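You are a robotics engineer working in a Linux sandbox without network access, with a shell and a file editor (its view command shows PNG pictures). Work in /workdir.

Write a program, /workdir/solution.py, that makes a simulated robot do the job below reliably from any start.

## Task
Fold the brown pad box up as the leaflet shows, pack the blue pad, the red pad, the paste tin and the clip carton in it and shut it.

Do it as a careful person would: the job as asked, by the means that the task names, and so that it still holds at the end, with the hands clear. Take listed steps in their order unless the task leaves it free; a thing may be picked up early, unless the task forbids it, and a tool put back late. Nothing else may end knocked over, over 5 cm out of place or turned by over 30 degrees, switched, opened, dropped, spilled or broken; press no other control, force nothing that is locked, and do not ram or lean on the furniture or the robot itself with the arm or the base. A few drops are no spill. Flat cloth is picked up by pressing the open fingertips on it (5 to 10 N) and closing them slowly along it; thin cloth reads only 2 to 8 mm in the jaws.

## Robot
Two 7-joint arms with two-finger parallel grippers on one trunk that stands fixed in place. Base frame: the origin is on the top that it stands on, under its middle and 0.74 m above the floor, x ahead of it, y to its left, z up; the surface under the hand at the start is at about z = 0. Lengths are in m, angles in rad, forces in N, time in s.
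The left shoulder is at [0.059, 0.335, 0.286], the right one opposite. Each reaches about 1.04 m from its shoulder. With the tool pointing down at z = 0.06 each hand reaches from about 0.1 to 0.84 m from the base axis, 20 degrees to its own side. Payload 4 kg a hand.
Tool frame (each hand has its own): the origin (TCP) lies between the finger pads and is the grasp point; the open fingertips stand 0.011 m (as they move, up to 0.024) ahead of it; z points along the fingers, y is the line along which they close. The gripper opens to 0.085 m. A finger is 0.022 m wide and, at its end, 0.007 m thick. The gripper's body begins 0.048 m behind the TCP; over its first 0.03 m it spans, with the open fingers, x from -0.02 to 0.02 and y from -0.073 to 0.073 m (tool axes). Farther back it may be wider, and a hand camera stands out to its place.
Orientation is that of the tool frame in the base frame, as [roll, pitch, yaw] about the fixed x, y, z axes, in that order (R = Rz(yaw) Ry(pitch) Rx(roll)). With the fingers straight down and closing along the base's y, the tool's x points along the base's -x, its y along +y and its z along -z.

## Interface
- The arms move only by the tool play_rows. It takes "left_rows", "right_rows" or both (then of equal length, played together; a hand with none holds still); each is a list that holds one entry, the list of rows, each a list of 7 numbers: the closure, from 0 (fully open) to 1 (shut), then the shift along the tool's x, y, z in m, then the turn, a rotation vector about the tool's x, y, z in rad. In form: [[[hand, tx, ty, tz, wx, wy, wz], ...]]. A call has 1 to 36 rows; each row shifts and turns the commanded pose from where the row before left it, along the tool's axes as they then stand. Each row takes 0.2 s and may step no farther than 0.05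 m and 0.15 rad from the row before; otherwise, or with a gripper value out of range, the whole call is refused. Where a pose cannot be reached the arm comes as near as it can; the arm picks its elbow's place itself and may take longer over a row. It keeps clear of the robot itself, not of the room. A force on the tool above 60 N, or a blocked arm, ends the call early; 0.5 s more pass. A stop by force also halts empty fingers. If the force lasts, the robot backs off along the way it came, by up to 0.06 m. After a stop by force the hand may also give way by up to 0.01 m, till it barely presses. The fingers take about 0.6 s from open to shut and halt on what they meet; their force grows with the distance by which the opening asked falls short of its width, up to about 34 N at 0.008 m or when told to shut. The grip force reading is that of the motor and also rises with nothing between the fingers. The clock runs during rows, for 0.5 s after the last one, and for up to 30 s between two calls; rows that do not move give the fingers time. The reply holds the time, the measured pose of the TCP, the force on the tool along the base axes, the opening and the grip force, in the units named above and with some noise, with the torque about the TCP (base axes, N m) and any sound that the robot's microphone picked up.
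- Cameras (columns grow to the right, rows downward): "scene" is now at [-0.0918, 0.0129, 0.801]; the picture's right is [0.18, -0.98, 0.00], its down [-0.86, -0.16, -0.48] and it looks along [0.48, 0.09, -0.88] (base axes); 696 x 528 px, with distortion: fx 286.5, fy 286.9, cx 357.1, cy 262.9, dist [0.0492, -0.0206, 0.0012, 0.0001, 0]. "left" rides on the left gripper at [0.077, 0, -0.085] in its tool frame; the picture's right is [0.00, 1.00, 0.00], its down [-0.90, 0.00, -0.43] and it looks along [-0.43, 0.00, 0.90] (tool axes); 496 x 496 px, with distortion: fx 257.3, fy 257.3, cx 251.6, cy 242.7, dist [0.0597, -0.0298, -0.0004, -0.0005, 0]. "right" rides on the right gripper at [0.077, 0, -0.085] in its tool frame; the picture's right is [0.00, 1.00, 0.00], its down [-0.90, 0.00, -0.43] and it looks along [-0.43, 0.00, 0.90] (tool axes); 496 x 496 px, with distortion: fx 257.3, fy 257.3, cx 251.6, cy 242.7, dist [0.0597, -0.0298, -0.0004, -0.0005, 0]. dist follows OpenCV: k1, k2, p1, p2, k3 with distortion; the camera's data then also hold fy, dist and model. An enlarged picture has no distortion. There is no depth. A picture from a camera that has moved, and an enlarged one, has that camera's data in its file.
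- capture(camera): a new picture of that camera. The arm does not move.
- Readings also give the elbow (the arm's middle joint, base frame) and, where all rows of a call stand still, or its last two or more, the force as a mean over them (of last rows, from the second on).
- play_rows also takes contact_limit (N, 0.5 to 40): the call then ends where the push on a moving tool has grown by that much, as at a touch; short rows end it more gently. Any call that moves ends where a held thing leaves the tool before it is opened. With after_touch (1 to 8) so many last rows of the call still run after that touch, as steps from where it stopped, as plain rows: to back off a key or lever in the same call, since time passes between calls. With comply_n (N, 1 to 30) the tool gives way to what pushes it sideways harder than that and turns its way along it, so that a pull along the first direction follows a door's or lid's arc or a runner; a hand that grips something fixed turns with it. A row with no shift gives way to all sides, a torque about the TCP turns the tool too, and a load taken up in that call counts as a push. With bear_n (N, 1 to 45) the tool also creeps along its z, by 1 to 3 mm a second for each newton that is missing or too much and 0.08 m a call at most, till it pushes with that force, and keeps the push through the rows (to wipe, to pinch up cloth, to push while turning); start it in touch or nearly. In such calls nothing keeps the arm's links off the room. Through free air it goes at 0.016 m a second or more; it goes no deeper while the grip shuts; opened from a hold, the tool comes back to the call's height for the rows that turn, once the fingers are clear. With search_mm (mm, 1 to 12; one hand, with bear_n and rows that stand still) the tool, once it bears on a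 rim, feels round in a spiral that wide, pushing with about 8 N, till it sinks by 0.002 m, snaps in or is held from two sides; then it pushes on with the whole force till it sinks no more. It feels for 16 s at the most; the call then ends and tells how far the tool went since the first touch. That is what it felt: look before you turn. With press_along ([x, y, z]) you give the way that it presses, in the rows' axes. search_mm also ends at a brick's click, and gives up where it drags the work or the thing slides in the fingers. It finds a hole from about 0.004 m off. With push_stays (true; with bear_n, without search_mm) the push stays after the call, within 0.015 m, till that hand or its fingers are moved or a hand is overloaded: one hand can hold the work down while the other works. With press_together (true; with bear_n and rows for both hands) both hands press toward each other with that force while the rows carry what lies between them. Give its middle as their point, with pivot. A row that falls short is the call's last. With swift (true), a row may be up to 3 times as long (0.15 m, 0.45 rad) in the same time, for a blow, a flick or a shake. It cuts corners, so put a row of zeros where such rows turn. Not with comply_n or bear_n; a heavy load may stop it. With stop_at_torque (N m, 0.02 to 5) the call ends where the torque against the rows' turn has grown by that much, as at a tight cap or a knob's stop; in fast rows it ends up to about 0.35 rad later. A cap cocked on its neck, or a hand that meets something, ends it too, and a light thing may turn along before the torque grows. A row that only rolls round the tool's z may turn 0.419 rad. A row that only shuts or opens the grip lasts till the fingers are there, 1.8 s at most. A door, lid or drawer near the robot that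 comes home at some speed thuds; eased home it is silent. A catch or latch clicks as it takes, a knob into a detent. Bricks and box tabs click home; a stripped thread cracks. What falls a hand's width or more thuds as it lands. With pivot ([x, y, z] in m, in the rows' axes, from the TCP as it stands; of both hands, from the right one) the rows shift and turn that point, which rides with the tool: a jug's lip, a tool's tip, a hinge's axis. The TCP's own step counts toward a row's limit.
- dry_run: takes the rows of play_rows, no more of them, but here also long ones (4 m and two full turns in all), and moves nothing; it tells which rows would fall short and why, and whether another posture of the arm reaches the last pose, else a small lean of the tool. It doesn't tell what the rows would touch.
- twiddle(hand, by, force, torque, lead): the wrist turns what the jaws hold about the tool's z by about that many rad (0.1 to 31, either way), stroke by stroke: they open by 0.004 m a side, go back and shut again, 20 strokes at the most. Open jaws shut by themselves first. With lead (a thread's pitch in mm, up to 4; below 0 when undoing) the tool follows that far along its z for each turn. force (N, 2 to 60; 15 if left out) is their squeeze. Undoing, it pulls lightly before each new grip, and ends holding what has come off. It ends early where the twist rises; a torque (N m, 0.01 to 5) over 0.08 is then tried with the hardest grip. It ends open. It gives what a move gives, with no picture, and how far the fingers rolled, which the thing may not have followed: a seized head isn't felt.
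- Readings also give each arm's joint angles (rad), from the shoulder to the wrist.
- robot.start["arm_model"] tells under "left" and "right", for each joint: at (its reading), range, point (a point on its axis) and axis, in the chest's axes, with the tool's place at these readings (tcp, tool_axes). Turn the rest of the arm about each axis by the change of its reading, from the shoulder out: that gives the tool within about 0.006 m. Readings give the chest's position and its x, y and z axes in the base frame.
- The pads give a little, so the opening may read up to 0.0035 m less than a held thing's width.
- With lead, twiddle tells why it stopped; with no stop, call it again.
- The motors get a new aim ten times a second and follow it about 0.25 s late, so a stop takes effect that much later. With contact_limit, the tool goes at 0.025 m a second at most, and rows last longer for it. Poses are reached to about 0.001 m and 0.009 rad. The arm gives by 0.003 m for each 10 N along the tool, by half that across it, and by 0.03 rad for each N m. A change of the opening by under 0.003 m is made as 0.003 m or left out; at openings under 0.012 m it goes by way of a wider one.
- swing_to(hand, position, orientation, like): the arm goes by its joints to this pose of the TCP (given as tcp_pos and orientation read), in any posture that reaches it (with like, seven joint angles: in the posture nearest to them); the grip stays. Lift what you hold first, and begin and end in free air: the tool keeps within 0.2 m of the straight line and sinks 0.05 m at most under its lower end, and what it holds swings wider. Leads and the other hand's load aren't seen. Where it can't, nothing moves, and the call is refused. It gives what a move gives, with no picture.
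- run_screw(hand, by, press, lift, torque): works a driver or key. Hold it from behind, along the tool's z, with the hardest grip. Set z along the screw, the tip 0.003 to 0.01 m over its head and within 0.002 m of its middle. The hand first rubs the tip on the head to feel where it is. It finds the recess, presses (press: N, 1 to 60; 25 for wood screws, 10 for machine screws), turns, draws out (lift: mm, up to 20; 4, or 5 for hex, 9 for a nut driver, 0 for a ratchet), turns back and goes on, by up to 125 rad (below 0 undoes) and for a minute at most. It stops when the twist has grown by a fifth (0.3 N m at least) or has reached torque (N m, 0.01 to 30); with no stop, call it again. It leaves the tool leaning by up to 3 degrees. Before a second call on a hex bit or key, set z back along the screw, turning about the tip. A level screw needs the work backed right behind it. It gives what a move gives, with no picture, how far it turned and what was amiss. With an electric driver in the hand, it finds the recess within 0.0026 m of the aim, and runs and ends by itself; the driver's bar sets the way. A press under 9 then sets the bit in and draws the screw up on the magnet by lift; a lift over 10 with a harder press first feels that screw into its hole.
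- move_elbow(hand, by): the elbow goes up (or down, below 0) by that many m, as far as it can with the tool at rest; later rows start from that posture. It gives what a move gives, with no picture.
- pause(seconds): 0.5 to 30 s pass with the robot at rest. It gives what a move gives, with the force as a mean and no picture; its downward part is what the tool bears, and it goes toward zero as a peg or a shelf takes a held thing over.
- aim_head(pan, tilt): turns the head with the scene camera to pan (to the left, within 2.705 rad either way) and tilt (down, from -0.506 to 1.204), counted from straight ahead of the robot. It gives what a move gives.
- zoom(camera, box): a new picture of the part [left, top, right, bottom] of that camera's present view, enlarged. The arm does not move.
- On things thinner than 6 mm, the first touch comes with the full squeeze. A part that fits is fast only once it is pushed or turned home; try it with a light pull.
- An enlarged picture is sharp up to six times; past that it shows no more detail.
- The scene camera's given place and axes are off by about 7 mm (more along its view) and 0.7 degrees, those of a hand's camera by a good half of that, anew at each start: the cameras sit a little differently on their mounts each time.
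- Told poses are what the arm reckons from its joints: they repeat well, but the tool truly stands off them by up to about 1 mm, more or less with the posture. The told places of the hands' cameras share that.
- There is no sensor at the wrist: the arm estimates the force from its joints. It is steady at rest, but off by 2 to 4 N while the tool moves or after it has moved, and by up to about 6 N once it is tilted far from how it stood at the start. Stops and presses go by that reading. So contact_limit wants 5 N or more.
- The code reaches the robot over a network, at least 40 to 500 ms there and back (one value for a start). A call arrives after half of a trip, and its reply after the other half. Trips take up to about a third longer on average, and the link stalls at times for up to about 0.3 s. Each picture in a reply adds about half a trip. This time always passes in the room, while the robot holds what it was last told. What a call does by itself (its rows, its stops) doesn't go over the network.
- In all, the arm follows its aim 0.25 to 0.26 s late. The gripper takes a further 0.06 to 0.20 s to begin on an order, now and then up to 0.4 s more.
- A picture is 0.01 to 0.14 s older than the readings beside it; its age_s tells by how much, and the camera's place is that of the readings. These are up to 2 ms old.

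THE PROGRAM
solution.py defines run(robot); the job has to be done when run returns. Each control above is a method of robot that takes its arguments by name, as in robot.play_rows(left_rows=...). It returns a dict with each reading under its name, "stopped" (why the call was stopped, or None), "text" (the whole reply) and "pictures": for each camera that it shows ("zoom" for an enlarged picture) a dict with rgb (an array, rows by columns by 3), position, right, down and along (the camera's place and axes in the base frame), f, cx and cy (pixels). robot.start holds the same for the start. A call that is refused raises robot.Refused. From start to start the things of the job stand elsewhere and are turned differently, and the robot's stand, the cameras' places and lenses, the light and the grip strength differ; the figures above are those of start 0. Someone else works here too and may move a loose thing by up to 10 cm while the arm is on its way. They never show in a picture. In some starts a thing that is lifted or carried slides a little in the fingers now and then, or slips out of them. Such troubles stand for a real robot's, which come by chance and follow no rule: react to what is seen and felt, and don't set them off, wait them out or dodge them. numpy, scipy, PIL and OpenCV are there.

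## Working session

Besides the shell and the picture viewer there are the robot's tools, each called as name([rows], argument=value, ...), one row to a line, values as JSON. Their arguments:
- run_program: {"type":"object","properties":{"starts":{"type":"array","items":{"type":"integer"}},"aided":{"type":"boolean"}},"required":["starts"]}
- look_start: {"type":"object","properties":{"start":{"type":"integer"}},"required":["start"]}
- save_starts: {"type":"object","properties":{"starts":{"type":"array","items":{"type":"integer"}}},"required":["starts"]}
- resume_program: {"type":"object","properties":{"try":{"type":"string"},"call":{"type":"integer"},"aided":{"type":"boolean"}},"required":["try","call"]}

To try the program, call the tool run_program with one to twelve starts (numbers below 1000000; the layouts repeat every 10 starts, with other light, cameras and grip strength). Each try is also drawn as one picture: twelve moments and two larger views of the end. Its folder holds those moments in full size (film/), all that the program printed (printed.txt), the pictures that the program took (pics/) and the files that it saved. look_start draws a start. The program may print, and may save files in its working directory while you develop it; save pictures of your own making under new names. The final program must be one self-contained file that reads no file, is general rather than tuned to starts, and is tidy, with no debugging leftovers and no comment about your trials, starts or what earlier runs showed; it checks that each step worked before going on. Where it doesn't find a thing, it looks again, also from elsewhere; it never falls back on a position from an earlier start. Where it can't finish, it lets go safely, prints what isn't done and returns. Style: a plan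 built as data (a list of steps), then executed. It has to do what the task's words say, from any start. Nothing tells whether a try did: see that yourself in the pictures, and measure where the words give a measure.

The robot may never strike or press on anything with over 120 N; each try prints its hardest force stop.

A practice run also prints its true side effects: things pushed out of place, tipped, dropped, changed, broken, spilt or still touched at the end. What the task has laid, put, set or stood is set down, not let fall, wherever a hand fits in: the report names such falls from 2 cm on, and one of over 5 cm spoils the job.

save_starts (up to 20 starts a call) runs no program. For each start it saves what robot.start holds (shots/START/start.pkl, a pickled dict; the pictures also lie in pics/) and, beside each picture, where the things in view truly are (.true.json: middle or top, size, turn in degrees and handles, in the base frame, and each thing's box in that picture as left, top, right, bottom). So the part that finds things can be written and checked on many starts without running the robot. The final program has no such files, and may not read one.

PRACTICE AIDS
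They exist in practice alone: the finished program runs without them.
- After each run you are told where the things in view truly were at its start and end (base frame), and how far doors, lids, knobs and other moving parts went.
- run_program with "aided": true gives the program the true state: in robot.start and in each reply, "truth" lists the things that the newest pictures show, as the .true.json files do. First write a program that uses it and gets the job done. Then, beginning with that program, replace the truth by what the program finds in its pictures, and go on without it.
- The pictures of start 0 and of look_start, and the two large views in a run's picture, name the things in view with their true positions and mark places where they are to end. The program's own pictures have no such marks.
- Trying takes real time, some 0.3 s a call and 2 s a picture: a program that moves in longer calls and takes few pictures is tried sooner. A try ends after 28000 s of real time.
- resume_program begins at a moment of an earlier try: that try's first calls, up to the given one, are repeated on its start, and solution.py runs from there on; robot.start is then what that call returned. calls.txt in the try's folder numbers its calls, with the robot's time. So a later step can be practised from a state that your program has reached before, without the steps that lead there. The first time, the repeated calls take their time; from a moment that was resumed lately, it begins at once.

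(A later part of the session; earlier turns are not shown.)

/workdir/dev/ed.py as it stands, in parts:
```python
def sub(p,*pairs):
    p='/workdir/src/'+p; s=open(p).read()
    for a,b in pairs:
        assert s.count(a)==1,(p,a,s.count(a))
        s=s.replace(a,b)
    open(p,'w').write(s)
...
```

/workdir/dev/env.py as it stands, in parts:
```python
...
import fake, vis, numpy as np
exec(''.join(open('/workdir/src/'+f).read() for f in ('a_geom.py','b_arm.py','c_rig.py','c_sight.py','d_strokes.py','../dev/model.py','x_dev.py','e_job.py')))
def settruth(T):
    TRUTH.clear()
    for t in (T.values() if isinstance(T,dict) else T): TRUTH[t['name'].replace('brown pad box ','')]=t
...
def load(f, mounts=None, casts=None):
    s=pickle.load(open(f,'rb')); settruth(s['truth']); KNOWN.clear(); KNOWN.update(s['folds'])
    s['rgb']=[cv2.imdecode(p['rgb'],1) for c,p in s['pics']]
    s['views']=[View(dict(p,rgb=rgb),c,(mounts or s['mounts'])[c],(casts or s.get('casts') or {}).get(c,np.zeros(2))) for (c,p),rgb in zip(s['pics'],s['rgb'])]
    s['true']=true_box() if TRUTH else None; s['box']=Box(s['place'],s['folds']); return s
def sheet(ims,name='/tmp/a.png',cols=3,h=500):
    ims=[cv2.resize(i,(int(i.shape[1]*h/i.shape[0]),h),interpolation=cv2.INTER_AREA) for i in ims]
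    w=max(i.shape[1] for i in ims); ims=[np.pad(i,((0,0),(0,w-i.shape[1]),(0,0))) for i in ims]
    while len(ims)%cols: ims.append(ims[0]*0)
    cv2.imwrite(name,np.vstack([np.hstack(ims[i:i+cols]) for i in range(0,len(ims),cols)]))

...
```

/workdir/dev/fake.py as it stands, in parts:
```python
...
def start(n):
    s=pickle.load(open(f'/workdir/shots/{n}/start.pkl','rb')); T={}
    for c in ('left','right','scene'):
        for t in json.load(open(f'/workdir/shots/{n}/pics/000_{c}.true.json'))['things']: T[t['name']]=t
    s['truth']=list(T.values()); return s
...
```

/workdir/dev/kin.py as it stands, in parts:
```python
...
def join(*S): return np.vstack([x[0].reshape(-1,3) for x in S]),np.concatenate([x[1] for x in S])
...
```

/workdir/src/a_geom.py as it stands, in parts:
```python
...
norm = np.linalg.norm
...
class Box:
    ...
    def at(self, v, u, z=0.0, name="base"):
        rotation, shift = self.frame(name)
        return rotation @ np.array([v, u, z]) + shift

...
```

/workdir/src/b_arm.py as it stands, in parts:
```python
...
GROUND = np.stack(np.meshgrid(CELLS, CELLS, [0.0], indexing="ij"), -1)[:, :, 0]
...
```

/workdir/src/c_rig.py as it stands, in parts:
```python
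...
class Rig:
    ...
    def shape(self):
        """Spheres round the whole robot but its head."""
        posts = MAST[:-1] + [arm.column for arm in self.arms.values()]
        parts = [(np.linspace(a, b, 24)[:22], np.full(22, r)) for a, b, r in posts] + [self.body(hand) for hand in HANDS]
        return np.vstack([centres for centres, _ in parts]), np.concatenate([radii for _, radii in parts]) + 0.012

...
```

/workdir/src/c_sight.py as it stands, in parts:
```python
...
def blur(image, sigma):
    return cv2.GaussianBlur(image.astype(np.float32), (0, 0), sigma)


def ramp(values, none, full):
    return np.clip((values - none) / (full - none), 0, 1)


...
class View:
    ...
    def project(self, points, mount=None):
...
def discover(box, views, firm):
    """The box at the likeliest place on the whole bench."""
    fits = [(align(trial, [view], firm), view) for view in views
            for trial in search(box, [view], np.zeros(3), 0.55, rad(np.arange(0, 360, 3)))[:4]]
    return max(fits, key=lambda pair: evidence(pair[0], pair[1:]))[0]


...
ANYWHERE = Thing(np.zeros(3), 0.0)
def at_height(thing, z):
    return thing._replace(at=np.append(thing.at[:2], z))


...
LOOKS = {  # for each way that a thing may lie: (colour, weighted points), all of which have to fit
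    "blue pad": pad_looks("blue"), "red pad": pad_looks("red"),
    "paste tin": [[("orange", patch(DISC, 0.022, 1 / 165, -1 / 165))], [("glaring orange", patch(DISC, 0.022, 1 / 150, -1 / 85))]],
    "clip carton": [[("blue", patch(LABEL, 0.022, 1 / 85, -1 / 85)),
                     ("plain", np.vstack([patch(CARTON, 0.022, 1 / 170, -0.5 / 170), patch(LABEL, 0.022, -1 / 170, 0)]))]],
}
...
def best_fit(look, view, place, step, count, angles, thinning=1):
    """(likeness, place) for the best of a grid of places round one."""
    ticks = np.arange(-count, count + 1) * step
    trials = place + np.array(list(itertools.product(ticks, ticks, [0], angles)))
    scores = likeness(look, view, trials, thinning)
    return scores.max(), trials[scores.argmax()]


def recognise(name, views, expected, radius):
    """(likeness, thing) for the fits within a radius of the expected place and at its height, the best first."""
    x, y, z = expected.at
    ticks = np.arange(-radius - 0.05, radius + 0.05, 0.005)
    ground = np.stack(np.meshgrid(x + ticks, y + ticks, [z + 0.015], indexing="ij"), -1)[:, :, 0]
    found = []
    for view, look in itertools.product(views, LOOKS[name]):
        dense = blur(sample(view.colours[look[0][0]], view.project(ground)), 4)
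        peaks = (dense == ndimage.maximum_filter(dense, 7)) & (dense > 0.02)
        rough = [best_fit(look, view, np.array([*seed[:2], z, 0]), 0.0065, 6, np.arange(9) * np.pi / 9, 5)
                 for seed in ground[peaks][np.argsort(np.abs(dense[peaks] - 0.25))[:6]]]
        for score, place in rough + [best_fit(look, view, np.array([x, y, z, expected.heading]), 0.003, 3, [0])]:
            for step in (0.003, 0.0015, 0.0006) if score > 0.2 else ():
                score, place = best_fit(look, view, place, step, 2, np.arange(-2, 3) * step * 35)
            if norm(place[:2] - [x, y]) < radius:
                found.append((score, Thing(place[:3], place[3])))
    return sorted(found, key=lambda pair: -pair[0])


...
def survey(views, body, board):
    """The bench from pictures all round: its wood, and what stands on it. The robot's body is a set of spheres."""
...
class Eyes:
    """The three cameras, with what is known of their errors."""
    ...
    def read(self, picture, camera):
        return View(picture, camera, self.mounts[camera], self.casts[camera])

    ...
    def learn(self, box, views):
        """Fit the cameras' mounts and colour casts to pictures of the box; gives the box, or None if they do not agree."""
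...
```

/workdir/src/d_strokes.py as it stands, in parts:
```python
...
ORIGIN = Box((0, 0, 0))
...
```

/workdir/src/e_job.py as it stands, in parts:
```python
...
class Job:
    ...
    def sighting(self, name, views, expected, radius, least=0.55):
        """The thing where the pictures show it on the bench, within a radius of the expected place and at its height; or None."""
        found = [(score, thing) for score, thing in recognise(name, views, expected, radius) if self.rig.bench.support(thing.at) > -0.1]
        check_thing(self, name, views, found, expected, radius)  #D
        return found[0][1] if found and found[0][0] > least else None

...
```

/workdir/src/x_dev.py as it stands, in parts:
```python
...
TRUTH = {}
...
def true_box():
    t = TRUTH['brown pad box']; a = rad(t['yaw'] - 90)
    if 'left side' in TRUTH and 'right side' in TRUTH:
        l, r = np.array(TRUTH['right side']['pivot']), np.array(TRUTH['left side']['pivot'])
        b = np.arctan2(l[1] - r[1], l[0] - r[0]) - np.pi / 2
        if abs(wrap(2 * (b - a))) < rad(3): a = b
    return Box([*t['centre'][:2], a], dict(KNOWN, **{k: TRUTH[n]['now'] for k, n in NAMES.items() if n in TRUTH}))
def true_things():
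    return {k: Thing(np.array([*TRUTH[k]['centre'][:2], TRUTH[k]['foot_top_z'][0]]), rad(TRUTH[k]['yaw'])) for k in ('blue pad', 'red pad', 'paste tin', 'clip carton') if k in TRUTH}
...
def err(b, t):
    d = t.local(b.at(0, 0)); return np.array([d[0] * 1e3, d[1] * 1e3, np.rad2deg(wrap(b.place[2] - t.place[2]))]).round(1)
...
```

```bash
cd /workdir/dev; cat > /tmp/e.py <<'E'
from ed import *
sub('c_sight.py',
 ('''def recognise(name, views, expected, radius):
    """(likeness, thing) for the fits within a radius of the expected place and at its height, the best first."""''',
  '''def recognise(name, views, expected, radius, bench):
    """(likeness, thing) for the fits on the bench, within a radius of the expected place and at its height, the best first."""'''),
 ('''(dense > 0.02)
''','''(dense > 0.02) & (bench.support(ground) > -0.1)
'''),
 ('[:6]]]\n        for score','[:20]]]\n        for score'),
 ('''if norm(place[:2] - [x, y]) < radius:''','''if norm(place[:2] - [x, y]) < radius and bench.support(place[:3]) > -0.1:'''))
sub('e_job.py',
 ('''found = [(score, thing) for score, thing in recognise(name, views, expected, radius) if self.rig.bench.support(thing.at) > -0.1]''',
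  '''found = recognise(name, views, expected, radius, self.rig.bench)'''))
E
cat ed.py; PYTHONPATH=$PYTHONPATH:. python3 /tmp/e.py
cat > /tmp/t2.py <<'E'
from env import *
import sys
class Any:
    def support(s,p): return 0.1-np.maximum(norm(p[...,:2],axis=-1)-0.6,0)
ims=[]
for n in map(int,sys.argv[1:]):
    st=pickle.load(open(f'/workdir/shots/{n}/start.pkl','rb'))
    T=json.load(open(f'/workdir/shots/{n}/pics/000_scene.true.json'))
    T=T if isinstance(T,list) else T.get('things',T)
    settruth(T)
    eyes=Eyes(None)
    pic=st['pictures']['scene']
    v=eyes.read(pic,'scene'); t0=time.time()
    box=eyes.learn(discover(ORIGIN,[v],{}),[v])
    v=eyes.read(pic,'scene')
    out=[]
    for name,t in true_things().items():
        f=recognise(name,[v],at_height(ANYWHERE,0.007),0.65,Any())
        good=[s for s,th in f if norm(th.at[:2]-t.at[:2])<0.02]; bad=[s for s,th in f if norm(th.at[:2]-t.at[:2])>0.03]
        out.append('%s %.2f/%.2f'%(name[:4],max(good,default=0),max(bad,default=0)))
    print(n,'err',box and 'brown pad box' in TRUTH and err(box,true_box()),'cast',eyes.casts['scene'].round(2),'mean %d'%pic['rgb'].mean(),*out,'%.0fs'%(time.time()-t0),flush=True)
E
(OMP_NUM_THREADS=1 PYTHONPATH=$PYTHONPATH:. python3 /tmp/t2.py 100 101 102 103 104 105 106 107 108 109 > /tmp/o1 2>&1 &  OMP_NUM_THREADS=1 PYTHONPATH=$PYTHONPATH:. python3 /tmp/t2.py 110 111 112 113 114 115 116 117 118 119 > /tmp/o2 2>&1; wait); cat /tmp/o1 /tmp/o2 | grep -v learn
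```

```text
def sub(p,*pairs):
    p='/workdir/src/'+p; s=open(p).read()
    for a,b in pairs:
        assert s.count(a)==1,(p,a,s.count(a))
        s=s.replace(a,b)
    open(p,'w').write(s)
def between(p,a,b,new):
    p='/workdir/src/'+p; s=open(p).read(); i=s.index(a); j=s.index(b,i) if b else len(s)
    open(p,'w').write(s[:i]+new+s[j:])
100 err [ 8.2 -3.8 -0.2] cast [0.04 0.02] mean 114 blue 0.00/0.28 red  0.33/0.00 past 0.85/0.00 clip 0.60/0.36 6s
101 err [-2.1  2.2  0.1] cast [-0.03 -0.04] mean 103 blue 0.58/0.30 red  0.61/0.00 past 0.86/0.00 clip 0.70/0.43 7s
102 err [10.8 -1.5  1. ] cast [-0.   -0.02] mean 82 blue 0.56/0.29 red  0.48/0.00 past 0.85/0.00 clip 0.65/0.43 9s
103 err [ 9.8 -2.   0.9] cast [-0.01 -0.03] mean 105 blue 0.52/0.76 red  0.57/0.00 past 0.84/0.00 clip 0.77/0.41 9s
104 err [-0.1  2.   0.2] cast [-0.07 -0.04] mean 101 blue 0.56/0.31 red  0.57/0.00 past 0.86/0.00 clip 0.71/0.41 6s
105 err [14.9  3.9 -0.1] cast [0.02 0.04] mean 88 blue 0.66/0.75 red  0.63/0.00 past 0.89/0.00 clip 0.89/0.41 7s
106 err [ -5.  -12.3  -0.9] cast [-0.01 -0.05] mean 112 blue 0.42/0.76 red  0.56/0.00 past 0.85/0.00 clip 0.58/0.30 7s
107 err [-4.7  6.2 -0.1] cast [-0.01 -0.01] mean 92 blue 0.44/0.75 red  0.44/0.00 past 0.87/0.00 clip 0.73/0.40 5s
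108 err [-5.5  4.6  0.5] cast [-0.01 -0.02] mean 108 blue 0.43/0.79 red  0.48/0.00 past 0.84/0.00 clip 0.76/0.40 9s
109 err [10.9  3.2 -0. ] cast [-0.01 -0.01] mean 122 blue 0.28/0.29 red  0.40/0.00 past 0.84/0.00 clip 0.54/0.32 8s
110 err [12.2 -2.2 -0.6] cast [-0.02 -0.02] mean 86 blue 0.60/0.31 red  0.62/0.00 past 0.87/0.00 clip 0.66/0.44 6s
111 err [-5.4 -1.7  0.1] cast [0.02 0.02] mean 106 blue 0.45/0.29 red  0.53/0.00 past 0.86/0.00 clip 0.66/0.34 5s
112 err [ 6.  -3.6  0.6] cast [0.03 0.  ] mean 102 blue 0.55/0.33 red  0.54/0.00 past 0.83/0.00 clip 0.63/0.39 6s
113 err [ 6.6 -6.9  1. ] cast [0.   0.06] mean 84 blue 0.57/0.77 red  0.53/0.00 past 0.85/0.00 clip 0.76/0.41 6s
114 err [ 6.9 -1.7  0.2] cast [-0.04 -0.05] mean 106 blue 0.40/0.26 red  0.51/0.00 past 0.86/0.00 clip 0.60/0.44 6s
115 err [14.3  5.6  0. ] cast [-0.01 -0.04] mean 122 blue 0.49/0.74 red  0.50/0.00 past 0.88/0.15 clip 0.71/0.41 6s
116 err [-1.5 -1.1  0.4] cast [0.04 0.08] mean 85 blue 0.31/0.31 red  0.43/0.00 past 0.81/0.00 clip 0.40/0.43 5s
117 err [ 6.5 12.6  0.1] cast [0.02 0.04] mean 103 blue 0.41/0.77 red  0.42/0.00 past 0.87/0.00 clip 0.71/0.40 9s
118 err [-4.6 -1.9 -0.2] cast [0.02 0.02] mean 100 blue 0.39/0.75 red  0.44/0.00 past 0.84/0.00 clip 0.75/0.40 6s
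119 err [5.1 3.  0.4] cast [0.04 0.  ] mean 92 blue 0.59/0.32 red  0.67/0.00 past 0.86/0.00 clip 0.77/0.40 5s
```

```bash
cd /workdir/dev; cat > /tmp/t3.py <<'E'
from env import *
import sys
ims=[]
for n in map(int,sys.argv[1:]):
    st=pickle.load(open(f'/workdir/shots/{n}/start.pkl','rb'))
    T=json.load(open(f'/workdir/shots/{n}/pics/000_scene.true.json'))
    T=T if isinstance(T,list) else T.get('things',T)
    settruth(T)
    eyes=Eyes(None); pic=st['pictures']['scene']; v=eyes.read(pic,'scene')
    box=eyes.learn(discover(ORIGIN,[v],{}),[v]); v=eyes.read(pic,'scene')
    c=np.mean([t.at for t in true_things().values()],0); uv=v.project(c[None])[0].astype(int)
    sl=np.s_[uv[1]-50:uv[1]+50,uv[0]-45:uv[0]+45]
    big=lambda a: cv2.resize(a,None,fx=4,fy=4,interpolation=cv2.INTER_NEAREST)
    ims+=[big(pic['rgb'][sl][...,::-1]),big((np.dstack([v.colours['blue'],v.colours['plain']*0.5,v.colours['red']])[sl]*255).astype(np.uint8))]
sheet(ims,cols=4,h=400)
E
OMP_NUM_THREADS=1 PYTHONPATH=$PYTHONPATH:. python3 /tmp/t3.py 100 109 116 119
```

```text
  learn [0.75] 0.67
  learn [0.77] 0.69
  learn [0.77] 0.69
  learn [0.86] 0.77
```

View /tmp/a.png

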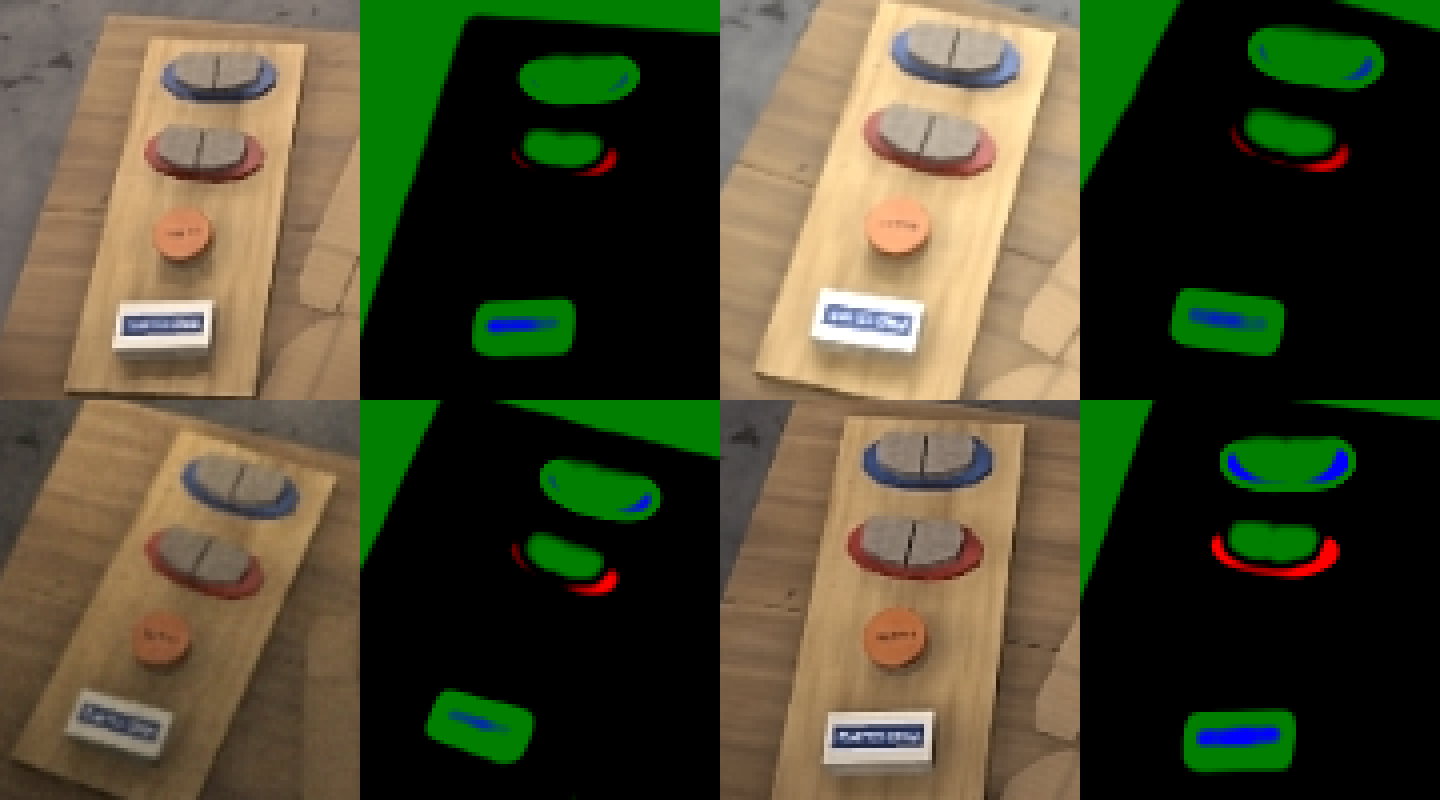

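```bash
cd /workdir/dev; ls ../runs | tail -40 | tr '\n' ' '; ls ../runs/0{56,58,60,62}_*/snap_*thing.pkl | wc -l; ls ../runs/*/snap_*round.pkl | wc -l; du -sh ../runs; df -h /workdir | tail -1
cat > /tmp/t4.py <<'E'
from env import *
import sys
def recolour(v,sig,b0,b1,r0,r1):
    fine=blur(np.log(v.picture['rgb'].astype(np.float32)+6),sig); t=fine[...,:2]-fine[...,1:]-np.float32(v.cast); red,yellow=t[...,0],t[...,1]
    v.colours['blue']=ramp(red+yellow,b0,b1); v.colours['red']=ramp(red - yellow, r0, r1) * ramp(red, 0.25, 0.4)
sets=[None,(0.5,-0.12,-0.35,0.2,0.4),(0.8,-0.12,-0.35,0.2,0.4),(0.5,-0.08,-0.28,0.16,0.34),(0.8,-0.08,-0.28,0.16,0.34)]
for n in map(int,sys.argv[1:]):
    st=pickle.load(open(f'/workdir/shots/{n}/start.pkl','rb'))
    T=json.load(open(f'/workdir/shots/{n}/pics/000_scene.true.json'))
    T=T if isinstance(T,list) else T.get('things',T)
    settruth(T)
    eyes=Eyes(None); pic=st['pictures']['scene']; v=eyes.read(pic,'scene')
    box=eyes.learn(discover(ORIGIN,[v],{}),[v]); v=eyes.read(pic,'scene')
    out=[]
    for p in sets:
        if p: recolour(v,*p)
        out.append(' '.join('%.2f'%best_fit(LOOKS[k][0],v,np.array([*t.at[:2],0.012,t.heading]),0.002,8,np.arange(-1,2)*0.07,2)[0] for k,t in true_things().items() if k!='paste tin'))
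    print(n,' | '.join(out),flush=True)
E
(OMP_NUM_THREADS=1 PYTHONPATH=$PYTHONPATH:. python3 /tmp/t4.py 100 101 102 103 104 105 106 107 108 109 > /tmp/o1 2>&1 &  OMP_NUM_THREADS=1 PYTHONPATH=$PYTHONPATH:. python3 /tmp/t4.py 110 111 112 113 114 115 116 117 118 119 > /tmp/o2 2>&1; wait); cat /tmp/o1 /tmp/o2 | grep -v learn
```

```text
051_start13 051_start15 051_start16 051_start17 052_start13 052_start15 052_start16 052_start17 053_start17 054_start17 055_start20 055_start25 055_start28 056_start20 056_start21 056_start22 056_start25 056_start27 056_start29 057_start22 058_start33 058_start34 058_start35 058_start36 058_start38 058_start47 059_start34 060_start33 060_start34 060_start43 060_start45 060_start52 060_start57 061_start43 062_start34 062_start44 062_start46 062_start48 062_start49 062_start52 1060
57
8.9G	../runs
/dev/vda        252G   11G   71G  13% /
100 0.16 0.33 0.59 | 0.47 0.61 0.80 | 0.36 0.53 0.76 | 0.60 0.70 0.87 | 0.50 0.64 0.85
101 0.57 0.59 0.69 | 0.79 0.74 0.84 | 0.76 0.72 0.83 | 0.81 0.77 0.89 | 0.81 0.76 0.88
102 0.55 0.48 0.65 | 0.80 0.73 0.85 | 0.75 0.68 0.84 | 0.83 0.76 0.89 | 0.81 0.75 0.89
103 0.51 0.54 0.76 | 0.73 0.70 0.88 | 0.68 0.67 0.89 | 0.77 0.72 0.93 | 0.75 0.71 0.95
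104 0.55 0.55 0.71 | 0.77 0.71 0.86 | 0.72 0.68 0.86 | 0.81 0.75 0.92 | 0.79 0.74 0.91
105 0.64 0.61 0.89 | 0.77 0.71 0.96 | 0.76 0.70 0.98 | 0.80 0.74 1.00 | 0.80 0.74 1.01
106 0.40 0.55 0.57 | 0.64 0.71 0.74 | 0.56 0.68 0.71 | 0.72 0.76 0.86 | 0.66 0.74 0.84
107 0.44 0.43 0.73 | 0.69 0.65 0.89 | 0.63 0.60 0.89 | 0.74 0.69 0.94 | 0.71 0.67 0.94
108 0.42 0.46 0.75 | 0.70 0.63 0.90 | 0.64 0.60 0.91 | 0.75 0.67 0.94 | 0.71 0.66 0.95
109 0.28 0.40 0.54 | 0.51 0.62 0.71 | 0.42 0.57 0.67 | 0.63 0.70 0.83 | 0.54 0.67 0.81
110 0.59 0.59 0.65 | 0.80 0.75 0.84 | 0.78 0.73 0.83 | 0.83 0.77 0.89 | 0.82 0.76 0.89
111 0.45 0.52 0.65 | 0.67 0.68 0.82 | 0.60 0.64 0.80 | 0.73 0.73 0.90 | 0.68 0.71 0.89
112 0.54 0.53 0.63 | 0.78 0.73 0.86 | 0.74 0.69 0.82 | 0.81 0.77 0.92 | 0.80 0.75 0.90
113 0.55 0.51 0.75 | 0.75 0.66 0.88 | 0.72 0.63 0.87 | 0.79 0.70 0.92 | 0.78 0.69 0.92
114 0.40 0.50 0.59 | 0.66 0.69 0.79 | 0.58 0.65 0.76 | 0.74 0.74 0.88 | 0.68 0.72 0.87
115 0.49 0.48 0.70 | 0.66 0.64 0.85 | 0.62 0.60 0.83 | 0.72 0.69 0.93 | 0.68 0.67 0.93
116 0.31 0.42 0.40 | 0.58 0.61 0.58 | 0.50 0.56 0.53 | 0.65 0.67 0.71 | 0.59 0.64 0.68
117 0.40 0.41 0.69 | 0.65 0.57 0.87 | 0.58 0.54 0.86 | 0.71 0.62 0.93 | 0.66 0.59 0.92
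118 0.37 0.43 0.75 | 0.60 0.58 0.88 | 0.53 0.55 0.86 | 0.66 0.63 0.93 | 0.60 0.60 0.92
119 0.58 0.65 0.75 | 0.79 0.74 0.89 | 0.76 0.74 0.90 | 0.82 0.76 0.92 | 0.81 0.76 0.91
```

```bash
cd /workdir/dev; cat > /tmp/t5.py <<'E'
from env import *
import sys
def recolour(v,sig,b0,b1,r0,r1):
    fine=blur(np.log(v.picture['rgb'].astype(np.float32)+6),sig); t=fine[...,:2]-fine[...,1:]-np.float32(v.cast); red,yellow=t[...,0],t[...,1]
    v.colours['blue']=ramp(red+yellow,b0,b1); v.colours['red']=ramp(red - yellow, r0, r1) * ramp(red, 0.25, 0.4)
sets=[None,(0.6,-0.12,-0.35,0.2,0.4),(0.6,-0.09,-0.3,0.17,0.35)]
fs_=sorted(glob.glob('/workdir/runs/0[56]*/snap_00[01]?_round.pkl'))
seen=set(); F=[]
for f in fs_[::-1]:
    k=f.split('/')[3].split('_')[1]
    if k not in seen: seen.add(k); F.append(f)
for f in F[int(sys.argv[1])::2]:
    s=load(f); eyes=Eyes(None)
    views=[eyes.read(v.picture,'scene') for v in s['views']]
    eyes.learn(discover(ORIGIN,views,{}),views)
    views=[eyes.read(v.picture,'scene') for v in views]
    bench=survey(views,s['body'],np.zeros(GROUND.shape[:2],bool))
    out=[]; t0=time.time()
    for p in sets:
        for v in views:
            if p: recolour(v,*p)
        o=[]
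        for name,t in true_things().items():
            if name=='paste tin': continue
            fo=recognise(name,views,at_height(ANYWHERE,0.007),0.65,bench)
            good=[a for a,th in fo if norm(th.at[:2]-t.at[:2])<0.02]; bad=[a for a,th in fo if norm(th.at[:2]-t.at[:2])>0.03]
            o.append('%.2f/%.2f'%(max(good,default=0),max(bad,default=0)))
        out.append(' '.join(o))
    print(f.split('/')[3],' | '.join(out),'%.0fs'%(time.time()-t0),flush=True)
E
(OMP_NUM_THREADS=1 PYTHONPATH=$PYTHONPATH:. python3 /tmp/t5.py 0 > /tmp/o1 2>&1 &  OMP_NUM_THREADS=1 PYTHONPATH=$PYTHONPATH:. python3 /tmp/t5.py 1 > /tmp/o2 2>&1; wait); cat /tmp/o1 /tmp/o2 | grep -v learn
```

```text
Still running in the background as job /tmp/bash_jobs.1000/7f1b12ac4a0a (pid 12236).
```

```bash
cat /tmp/o1 /tmp/o2 | grep -v learn; cd /workdir; sed -n 1,330p src/d_strokes.py
```

```text
062_start52 0.85/0.40 0.83/0.00 0.78/0.42 | 0.88/0.40 0.86/0.00 0.88/0.48 | 0.90/0.57 0.89/0.00 0.92/0.50 31s
062_start48 0.65/0.45 0.65/0.08 0.80/0.42 | 0.79/0.46 0.75/0.00 0.90/0.44 | 0.82/0.60 0.78/0.00 0.94/0.49 34s
062_start44 0.76/0.34 0.75/0.17 0.77/0.39 | 0.82/0.37 0.80/0.20 0.90/0.47 | 0.84/0.43 0.82/0.18 0.93/0.53 38s
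060_start57 0.86/0.35 0.82/0.00 0.89/0.44 | 0.89/0.35 0.85/0.00 0.93/0.45 | 0.90/0.41 0.86/0.00 0.95/0.46 25s
060_start43 0.68/0.33 0.66/0.00 0.86/0.42 | 0.81/0.36 0.76/0.00 0.92/0.44 | 0.83/0.42 0.78/0.00 0.95/0.45 28s
058_start47 0.73/0.39 0.71/0.00 0.87/0.43 | 0.83/0.38 0.80/0.00 0.94/0.45 | 0.85/0.53 0.82/0.00 0.97/0.47 22s
058_start36 0.82/0.36 0.89/0.00 0.87/0.43 | 0.88/0.38 0.90/0.00 0.93/0.48 | 0.90/0.45 0.91/0.00 0.95/0.50 24s
056_start29 0.85/0.37 0.82/0.00 0.71/0.48 | 0.88/0.39 0.86/0.00 0.83/0.48 | 0.90/0.52 0.88/0.00 0.89/0.49 22s
056_start25 0.76/0.37 0.72/0.00 0.90/0.41 | 0.84/0.37 0.79/0.00 0.95/0.43 | 0.85/0.51 0.81/0.00 0.97/0.45 25s
056_start21 0.87/0.51 0.84/0.00 0.76/0.42 | 0.90/0.51 0.86/0.00 0.86/0.49 | 0.91/0.67 0.88/0.00 0.91/0.50 33s
055_start28 0.80/0.33 0.79/0.00 0.88/0.45 | 0.86/0.35 0.83/0.00 0.92/0.46 | 0.87/0.40 0.85/0.00 0.95/0.47 28s
062_start49 0.82/0.40 0.82/0.11 0.79/0.47 | 0.88/0.45 0.86/0.12 0.90/0.52 | 0.90/0.58 0.88/0.13 0.92/0.58 38s
062_start46 0.78/0.34 0.79/0.00 0.75/0.46 | 0.81/0.38 0.82/0.00 0.86/0.50 | 0.83/0.47 0.86/0.00 0.91/0.51 31s
062_start34 0.66/0.35 0.81/0.00 0.72/0.42 | 0.80/0.37 0.84/0.00 0.83/0.47 | 0.84/0.46 0.88/0.00 0.89/0.48 34s
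060_start45 0.53/0.38 0.59/0.06 0.86/0.38 | 0.70/0.38 0.72/0.00 0.94/0.41 | 0.75/0.52 0.76/0.00 0.97/0.43 40s
060_start33 0.70/0.31 0.68/0.00 0.80/0.43 | 0.82/0.35 0.77/0.00 0.89/0.45 | 0.84/0.39 0.80/0.00 0.93/0.47 29s
058_start38 0.65/0.39 0.67/0.08 0.85/0.43 | 0.78/0.38 0.77/0.00 0.93/0.45 | 0.81/0.49 0.79/0.00 0.95/0.50 25s
058_start35 0.58/0.41 0.60/0.00 0.85/0.41 | 0.75/0.42 0.72/0.00 0.94/0.44 | 0.78/0.49 0.75/0.00 0.96/0.51 27s
056_start27 0.80/0.33 0.76/0.00 0.85/0.43 | 0.86/0.35 0.82/0.00 0.90/0.45 | 0.87/0.38 0.83/0.00 0.94/0.46 16s
056_start22 0.82/0.43 0.88/0.00 0.84/0.45 | 0.88/0.45 0.89/0.00 0.90/0.51 | 0.89/0.58 0.90/0.00 0.93/0.55 25s
056_start20 0.87/0.37 0.86/0.00 0.77/0.45 | 0.89/0.37 0.88/0.00 0.85/0.48 | 0.91/0.51 0.89/0.00 0.90/0.49 29s
052_start17 0.67/0.33 0.71/0.09 0.83/0.41 | 0.80/0.35 0.80/0.00 0.90/0.44 | 0.82/0.47 0.82/0.00 0.94/0.44 26s
052_start15 0.74/0.38 0.67/0.10 0.82/0.43 | 0.82/0.38 0.75/0.00 0.88/0.46 | 0.84/0.53 0.79/0.00 0.92/0.46 32s
# ---------------------------------------------------------------- strokes of the fingers
# Poses are worked out in the box's own frame; a Hand goes through them at the place where the box lies.

ORIGIN = Box((0, 0, 0))
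STIFFNESS = np.array([1500.0, 2600.0])  # of the arm at the fingertip, level and upright, N/m
SIDEWAYS = (0, 15, -15, 28, -28, 40, -40)


def grid(vs, us):
    return list(itertools.product(vs, us))


BASE_SPOTS = grid((-0.04, 0, 0.035), (-0.07, -0.035, 0, 0.035, 0.07))
REAR_SPOTS = grid((-0.045, -0.02), (-0.085, -0.06, -0.03, 0, 0.03, 0.06, 0.085))
MIDDLE_SPOTS = grid((-0.02, 0.005, 0.025), (-0.085, -0.055, -0.025, 0.025, 0.055, 0.085))
LID_SPOTS = grid((-0.145, -0.18), (-0.09, -0.06, -0.02, 0.02, 0.06, 0.09))
TUCK_SPOTS = grid((-0.16, -0.175), (-0.08, -0.04, 0, 0.04, 0.08))
FRONT_PARTS = ("front", "rim", "inner")
LID_PARTS = ("back", "lid", "tuck", "left wing", "right wing")


def half_span(axes, way):
    """How far the tip of the shut fingers extends from its middle along a direction."""
    return FINGER_HALF_WIDTH * abs(axes[:, 0] @ way) + FINGER_THICKNESS * abs(axes[:, 1] @ way)


def stylus(point, axes, *normals):
    """Shut fingers whose tip rests against the planes through a point that have these normals."""
    middle = point + sum(normal * half_span(axes, normal) for normal in normals)
    return Pose(middle - axes[:, 2] * SHUT_REACH, axes, 0.0)


def edge_on(point, axes, toward, normal):
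    """Shut fingers that touch a face at a point, with that edge of their tip that lies toward a direction."""
    across = unit(toward - axes[:, 2] * (toward @ axes[:, 2]))
    middle = -across * half_span(axes, across)
    middle = middle + normal * (half_span(axes, normal) - middle @ normal)
    return Pose(point + middle - axes[:, 2] * SHUT_REACH, axes, 0.0)


def free_leans(leans, count=8, cameras=4):
    """(penalty, orientation) for fingers that may lean and face any way."""
    for lean in leans:
        for toward in np.arange(count if lean else 1) * 2 * np.pi / count:
            for camera in np.arange(cameras) * 2 * np.pi / cameras:
                yield (lean / 40) ** 2, leaning(level(toward), lean, level(toward + camera))


def square_leans(out, sideways, outward, cameras=(0, 1, 2, 3)):
    """(penalty, orientation) for fingers that keep one face square to a level direction."""
    for side, radial, camera in itertools.product(sideways, outward, cameras):
        axes = turn(out, rad(side)) @ leaning(out, radial, turn(UP, camera * np.pi / 2) @ out)
        yield (side / 40) ** 2 + (radial / 20) ** 2, axes


class Hand:
    """One hand at work on the box in a chosen way, with poses and forces in the box's own frame."""

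    def __init__(self, job, way):
        self.job, self.rig, self.name = job, job.rig, way.hand
        self.axes, self.place, self.keys = way.option.axes, way.option.place, way.option.keys

    def world(self, poses):
        rotation, shift = self.job.box.frame()
        return [Pose(rotation @ pose.at + shift, rotation @ pose.axes, pose.opening) for pose in poses]

    def move(self, *poses, **options):
        ended = self.rig.move(self.name, *self.world(poses), **options)
        show(self.rig, self.name, sys._getframe(1).f_code.co_name[:4] + str(sys._getframe(1).f_lineno))  #D
        if not ended:
            raise Stuck(f"the {self.name} hand was stopped")

    def shift(self, by, **options):
        self.rig.shift(self.name, self.job.box.way(*by), **options)

    def withdraw(self, by):
        self.rig.shift(self.name, -by * self.rig.aim[self.name].axes[:, 2])

    def grip(self, opening):
        self.rig.grip(self.name, opening)

    def bear(self, push, idle=None):
        self.rig.bear(self.name, push, idle)

    def force(self):
        return self.rig.force(self.name) @ self.job.box.frame()[0]

    def lag(self):
        return self.rig.lag(self.name) @ self.job.box.frame()[0]

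    def opening(self):
        return self.rig.measured(self.name).opening


class Stroke:
    """Something that one hand does to the box while the other holds it."""

    moving = ()                      # the panels that it moves
    stages = ()                      # the folds at each key pose
    result = {}                      # the folds that it leaves
    locks = {}                       # those of them that can no longer give
    spots = BASE_SPOTS               # where the other hand may hold the box down
    meetings = ((slice(None), -1),)  # key poses of the two hands that occur together
    hover = HOVER
    hold = 35                        # the push of the hand that holds, N
    fair = 1.3                       # what it costs where there is plenty of room

    def perform(self, hand, helper):
        place = hand.job.box.place
        self.settle(helper)
        hand.job.glance(cameras=("scene", hand.name))
        if apart(hand.job.box.place, place) > 0.015:
            raise Stuck("the box has moved")
        self.work(hand, helper)

    def work(self, hand, helper):
        raise NotImplementedError

    def let_go(self, hand):
        """Free the hand that works, after a stroke that went wrong."""

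    def outcomes(self):
        """Guesses at the folds that it may leave."""
        return [{}, self.result]

    def done(self, folds):
        return all(folds[name] > angle - 15 for name, angle in self.result.items())

    def rehearsal(self, *hands):
        """The key poses of each hand, side by side as they occur."""
        beats = [(k, theirs) for mine, theirs in self.meetings for k in np.atleast_1d(np.arange(len(hands[0].keys))[mine])]
        return {hand.name: hand.world([hand.keys[k] for k in keys]) for hand, keys in zip(hands, zip(*beats))}

    def settle(self, helper):
        """The other hand takes hold."""
        spot = helper.keys[1]
        helper.move(*[spot._replace(at=spot.at + UP * height) for height in (0.012, 0.002)])
        helper.bear(self.hold)

    def choices(self):
        """(penalty, orientation, place) for each way of doing it."""
        raise NotImplementedError

    def keys(self, axes, place):
        """The poses that stand for the whole stroke."""
        raise NotImplementedError

    def twist(self, place, spots):
        """A penalty for each spot, by how readily the box would turn when held there."""
        return norm(spots, axis=1) * 3

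    def helper(self, box):
        return Hold(self.spots, self.swept(box))

    def swept(self, box):
        return np.vstack([box.folded(stage).standing() for stage in ({}, *self.stages)])

    def obstacles(self, box):
        return [(box.standing(), 0)] + [(box.folded(stage).standing(self.moving), FINGERTIPS) for stage in self.stages]

    def menus(self, box):
        """The options of each hand that takes part, in the box's own frame."""
        box = box.moved(ORIGIN.place)
        helper, own = self.helper(box), self.menu(box)
        return [own] if helper is None else [own, own if helper is self else helper.menu(box)]

    def menu(self, box):
        options = []
        for penalty, axes, place in self.choices():
            keys = self.keys(axes, place)
            options.append(Option(penalty, [hovering(keys[0], self.hover)] + keys, axes, place))
        return make_menu(options, self.obstacles(box))


class Hold(Stroke):
    """Shut fingers that press the box on the bench."""

    def __init__(self, spots, around):
        self.spots, self.around = spots, around

    def choices(self):
        return [(penalty, axes, spot) for penalty, axes in free_leans((0, 15, 28, 40)) for spot in self.spots]

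    def keys(self, axes, place):
        return [stylus(np.array([*place, CARD]), axes, UP)]

    def obstacles(self, box):
        return [(box.standing(), 0), (self.around, 0)]


class Crease(Stroke):
    """Take a flat flap up by its edge and fold it past upright, so that it keeps a set."""

    outside, hold = 0.009, 40

    def __init__(self, flap, places, over, rest, spots=BASE_SPOTS, carried=(), press=0, edge=13):
        self.flap, self.places, self.over, self.spots, self.press, self.edge = flap, places, over, spots, press, edge
        self.moving = (flap, *carried)
        self.hinge, self.out = (np.array([*pair, 0.0]) for pair in PANELS[flap][1:3])
        self.length = max((ORIGIN.spread(name, PANELS[name].outline) - self.hinge) @ self.out
                          for name in self.moving[:1 + (flap == "rim")][-1:]).max()
        self.stages = [{}, {flap: 60}, {flap: over}]
        self.result = {flap: rest}

    def choices(self):
        return [(penalty + 0.3 * (camera % 2), axes, place) for camera in range(4) for place in self.places
                for penalty, axes in square_leans(self.out, SIDEWAYS, (0, -10), [camera])]

    def twist(self, place, spots):
        return (((spots - self.hinge[:2]) @ np.cross(UP, self.out)[:2] - place) / 0.055) ** 2

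    def outcomes(self):
        """The ears on a side may have been bent back."""
        ears = {name: -28 for name in self.moving if "ear" in name}
        return super().outcomes() + [{**self.result, **ears}] * bool(ears)

    def tip(self, axes, place, s, z):
        """The tip s out from the hinge and z over the bench."""
        return stylus(self.hinge + np.cross(UP, self.out) * place + self.out * s + UP * z, axes, self.out, UP)

    @staticmethod
    def under(radius, degrees):
        """(s, z) of a point on the flap's outer face."""
        c, s = np.cos(rad(degrees)), np.sin(rad(degrees))
        return radius * c + CARD / 2 * s, CARD / 2 + radius * s - CARD / 2 * c

    def lifting(self, push, degrees):
        """Where to send the tip so that it pushes along the flap and carries its edge by friction."""
        c, s = np.cos(rad(degrees)), np.sin(rad(degrees))
        along = push * np.interp(degrees, (35, 60), (1, 0.6))
        across = 0.35 * self.edge * np.interp(degrees, (0, 12, 35, 60), (0.2, 1, 1, 0.7))
        return self.under(self.length, degrees) + (along * np.array([-c, -s]) + across * np.array([-s, c])) / STIFFNESS

    def tipping(self):
        angles = np.linspace(80, self.over, 9)
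        return [self.under(self.length * np.interp(a, (110, 140), (0.6, 0.9)), a) for a in angles]

    def keys(self, axes, place):
        spots = [(self.length + self.outside, 0), self.under(0.7 * self.length, 60), self.tipping()[-1]]
        return [self.tip(axes, place, *spot) for spot in spots]

    def follow(self, hand, spots, beyond):
        hand.move(*[self.tip(hand.axes, hand.place, s + beyond, z) for s, z in spots])

    def lift(self, hand, push):
        """Carry the edge up by friction. Tells how far beyond its expected place the edge lies, or None if it slipped."""
        outside, pushing = self.length + self.outside, self.length - push / STIFFNESS[0]
        self.follow(hand, [(outside, 0.014), (outside, 0.003), (outside - 0.002, -0.003), (self.length, -0.003),
                           (pushing, -0.003), (pushing, -0.003)], 0)
        beyond = hand.lag() @ self.out - push / STIFFNESS[0]
        for angles in ((2, 2), (3, 3), (9, 15), (21, 27, 33)):
            self.follow(hand, [self.lifting(push, a) for a in angles], beyond)
            felt = hand.force() @ (self.out * np.cos(rad(angles[-1])) + UP * np.sin(rad(angles[-1])))
            if felt < 0.3 * push:
                return None
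            s, z = self.lifting(push, angles[-1]) + [beyond + hand.lag() @ self.out, hand.lag()[2]]
            beyond -= np.clip((push - felt) / 1800, -0.002, 0.004)
        self.follow(hand, [self.lifting(push, a) for a in (40, 47, 54, 60)], beyond)
        return float(np.clip(s - np.sqrt(max(self.length ** 2 - z ** 2, 0)), -0.003, 0.003))

    def loosen(self, hand):
        for push in self.edge * np.array([1, 1.25, 1.5]):
            beyond = self.lift(hand, push)
            if beyond is not None:
                return beyond
            hand.shift(UP * 0.006)
        raise Stuck(f"the {self.flap} slipped off the fingertip")

    def work(self, hand, helper):
        beyond = self.loosen(hand) if hand.job.box.folds[self.flap] < 15 else 0.0
        print('   beyond', beyond)  #D
        # The flap stays a little raised, so the tip can now come under it.
        self.follow(hand, [(self.length + 0.005, z) for z in (self.lifting(self.edge, 60)[1], 0.003)], beyond)
        idle = hand.force()[2]
        depth = self.length * np.sin(rad(22)) - 0.004
        scoop = [np.subtract(self.under(self.length - 0.003, a), (0, depth)) for a in range(22, 60, 7)]
        self.follow(hand, scoop + self.tipping(), beyond)
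        if self.press:
            hand.bear(self.press, idle)
        self.follow(hand, self.tipping()[::-2] + [(0.03, 0.7 * self.length)], beyond)


class Ear(Stroke):
    """Sweep an ear round its hinge, well past square."""

    back, hold = -58, 28

    def __init__(self, ear, over):
        self.ear, self.over, self.panel = ear, over, PANELS[ear]
        self.length = np.ptp(self.panel.outline, axis=0)[0]
        self.moving = (ear,)
        self.stages = [{}, {ear: 10}, {ear: 80}, {ear: over}]
        self.result = {ear: 0.6 * (over - 27)}

    def turned(self, degrees):
        return ORIGIN.folded({self.panel.parent: 88, self.ear: degrees})

    def choices(self):
        """Fingers that lean over the ear would press it down on the bench."""
        normals = np.array([self.turned(degrees).way(0, 0, -1, self.ear) for degrees in (0, 35, 80, 115)])
        leans = [(max((normals @ axes[:, 2]).max(), 0), penalty, axes) for penalty, axes in free_leans((0, 10, 22, 34))]
        return [(penalty + 5 * over, axes, None) for over, penalty, axes in leans if over < 0.19]

    def against(self, axes, degrees, off=0.0):
        """The tip low on the ear and far from its hinge, where the push does not bend the side over."""
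        box, (v, u) = self.turned(degrees), self.panel.hinge
        radius = np.interp(degrees, (60, 110), (self.length - 0.01, 0.036))
        spot = box.at(v + radius * np.sign(v), 0.127 * np.sign(u), 0, self.ear)
        normal, down = box.way(0, 0, -1, self.ear), axes[:, 2]
        return stylus(spot + normal * (0.03 * max(normal @ down, 0) / -down[2] + off), axes, normal, UP)

    def keys(self, axes, place):
        return [self.against(axes, self.back, 0.004)] + [self.against(axes, a) for a in (10, 80, self.over)]

    def work(self, hand, helper):
        hand.move(hand.keys[1])
        hand.move(*[self.against(hand.axes, a) for a in np.linspace(-45, self.over, 15)], contact_limit=20)
        hand.move(*[self.against(hand.axes, a) for a in np.linspace(self.over, 75, 5)[1:]], self.against(hand.axes, 70, 0.004))


class Raise(Stroke):
    """Pinch a standing flap and draw the wall that carries it up by it."""

    over, opening, aside = 100, 0.045, 0.0

    def __init__(self):
        self.stages = [self.folds(a) for a in (0, self.over / 2, self.over)]

    def keys(self, axes, place):
        return [self.closing(axes, place, 1)] + [self.pinching(axes, place, a) for a in (self.over / 2, self.over)]
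```

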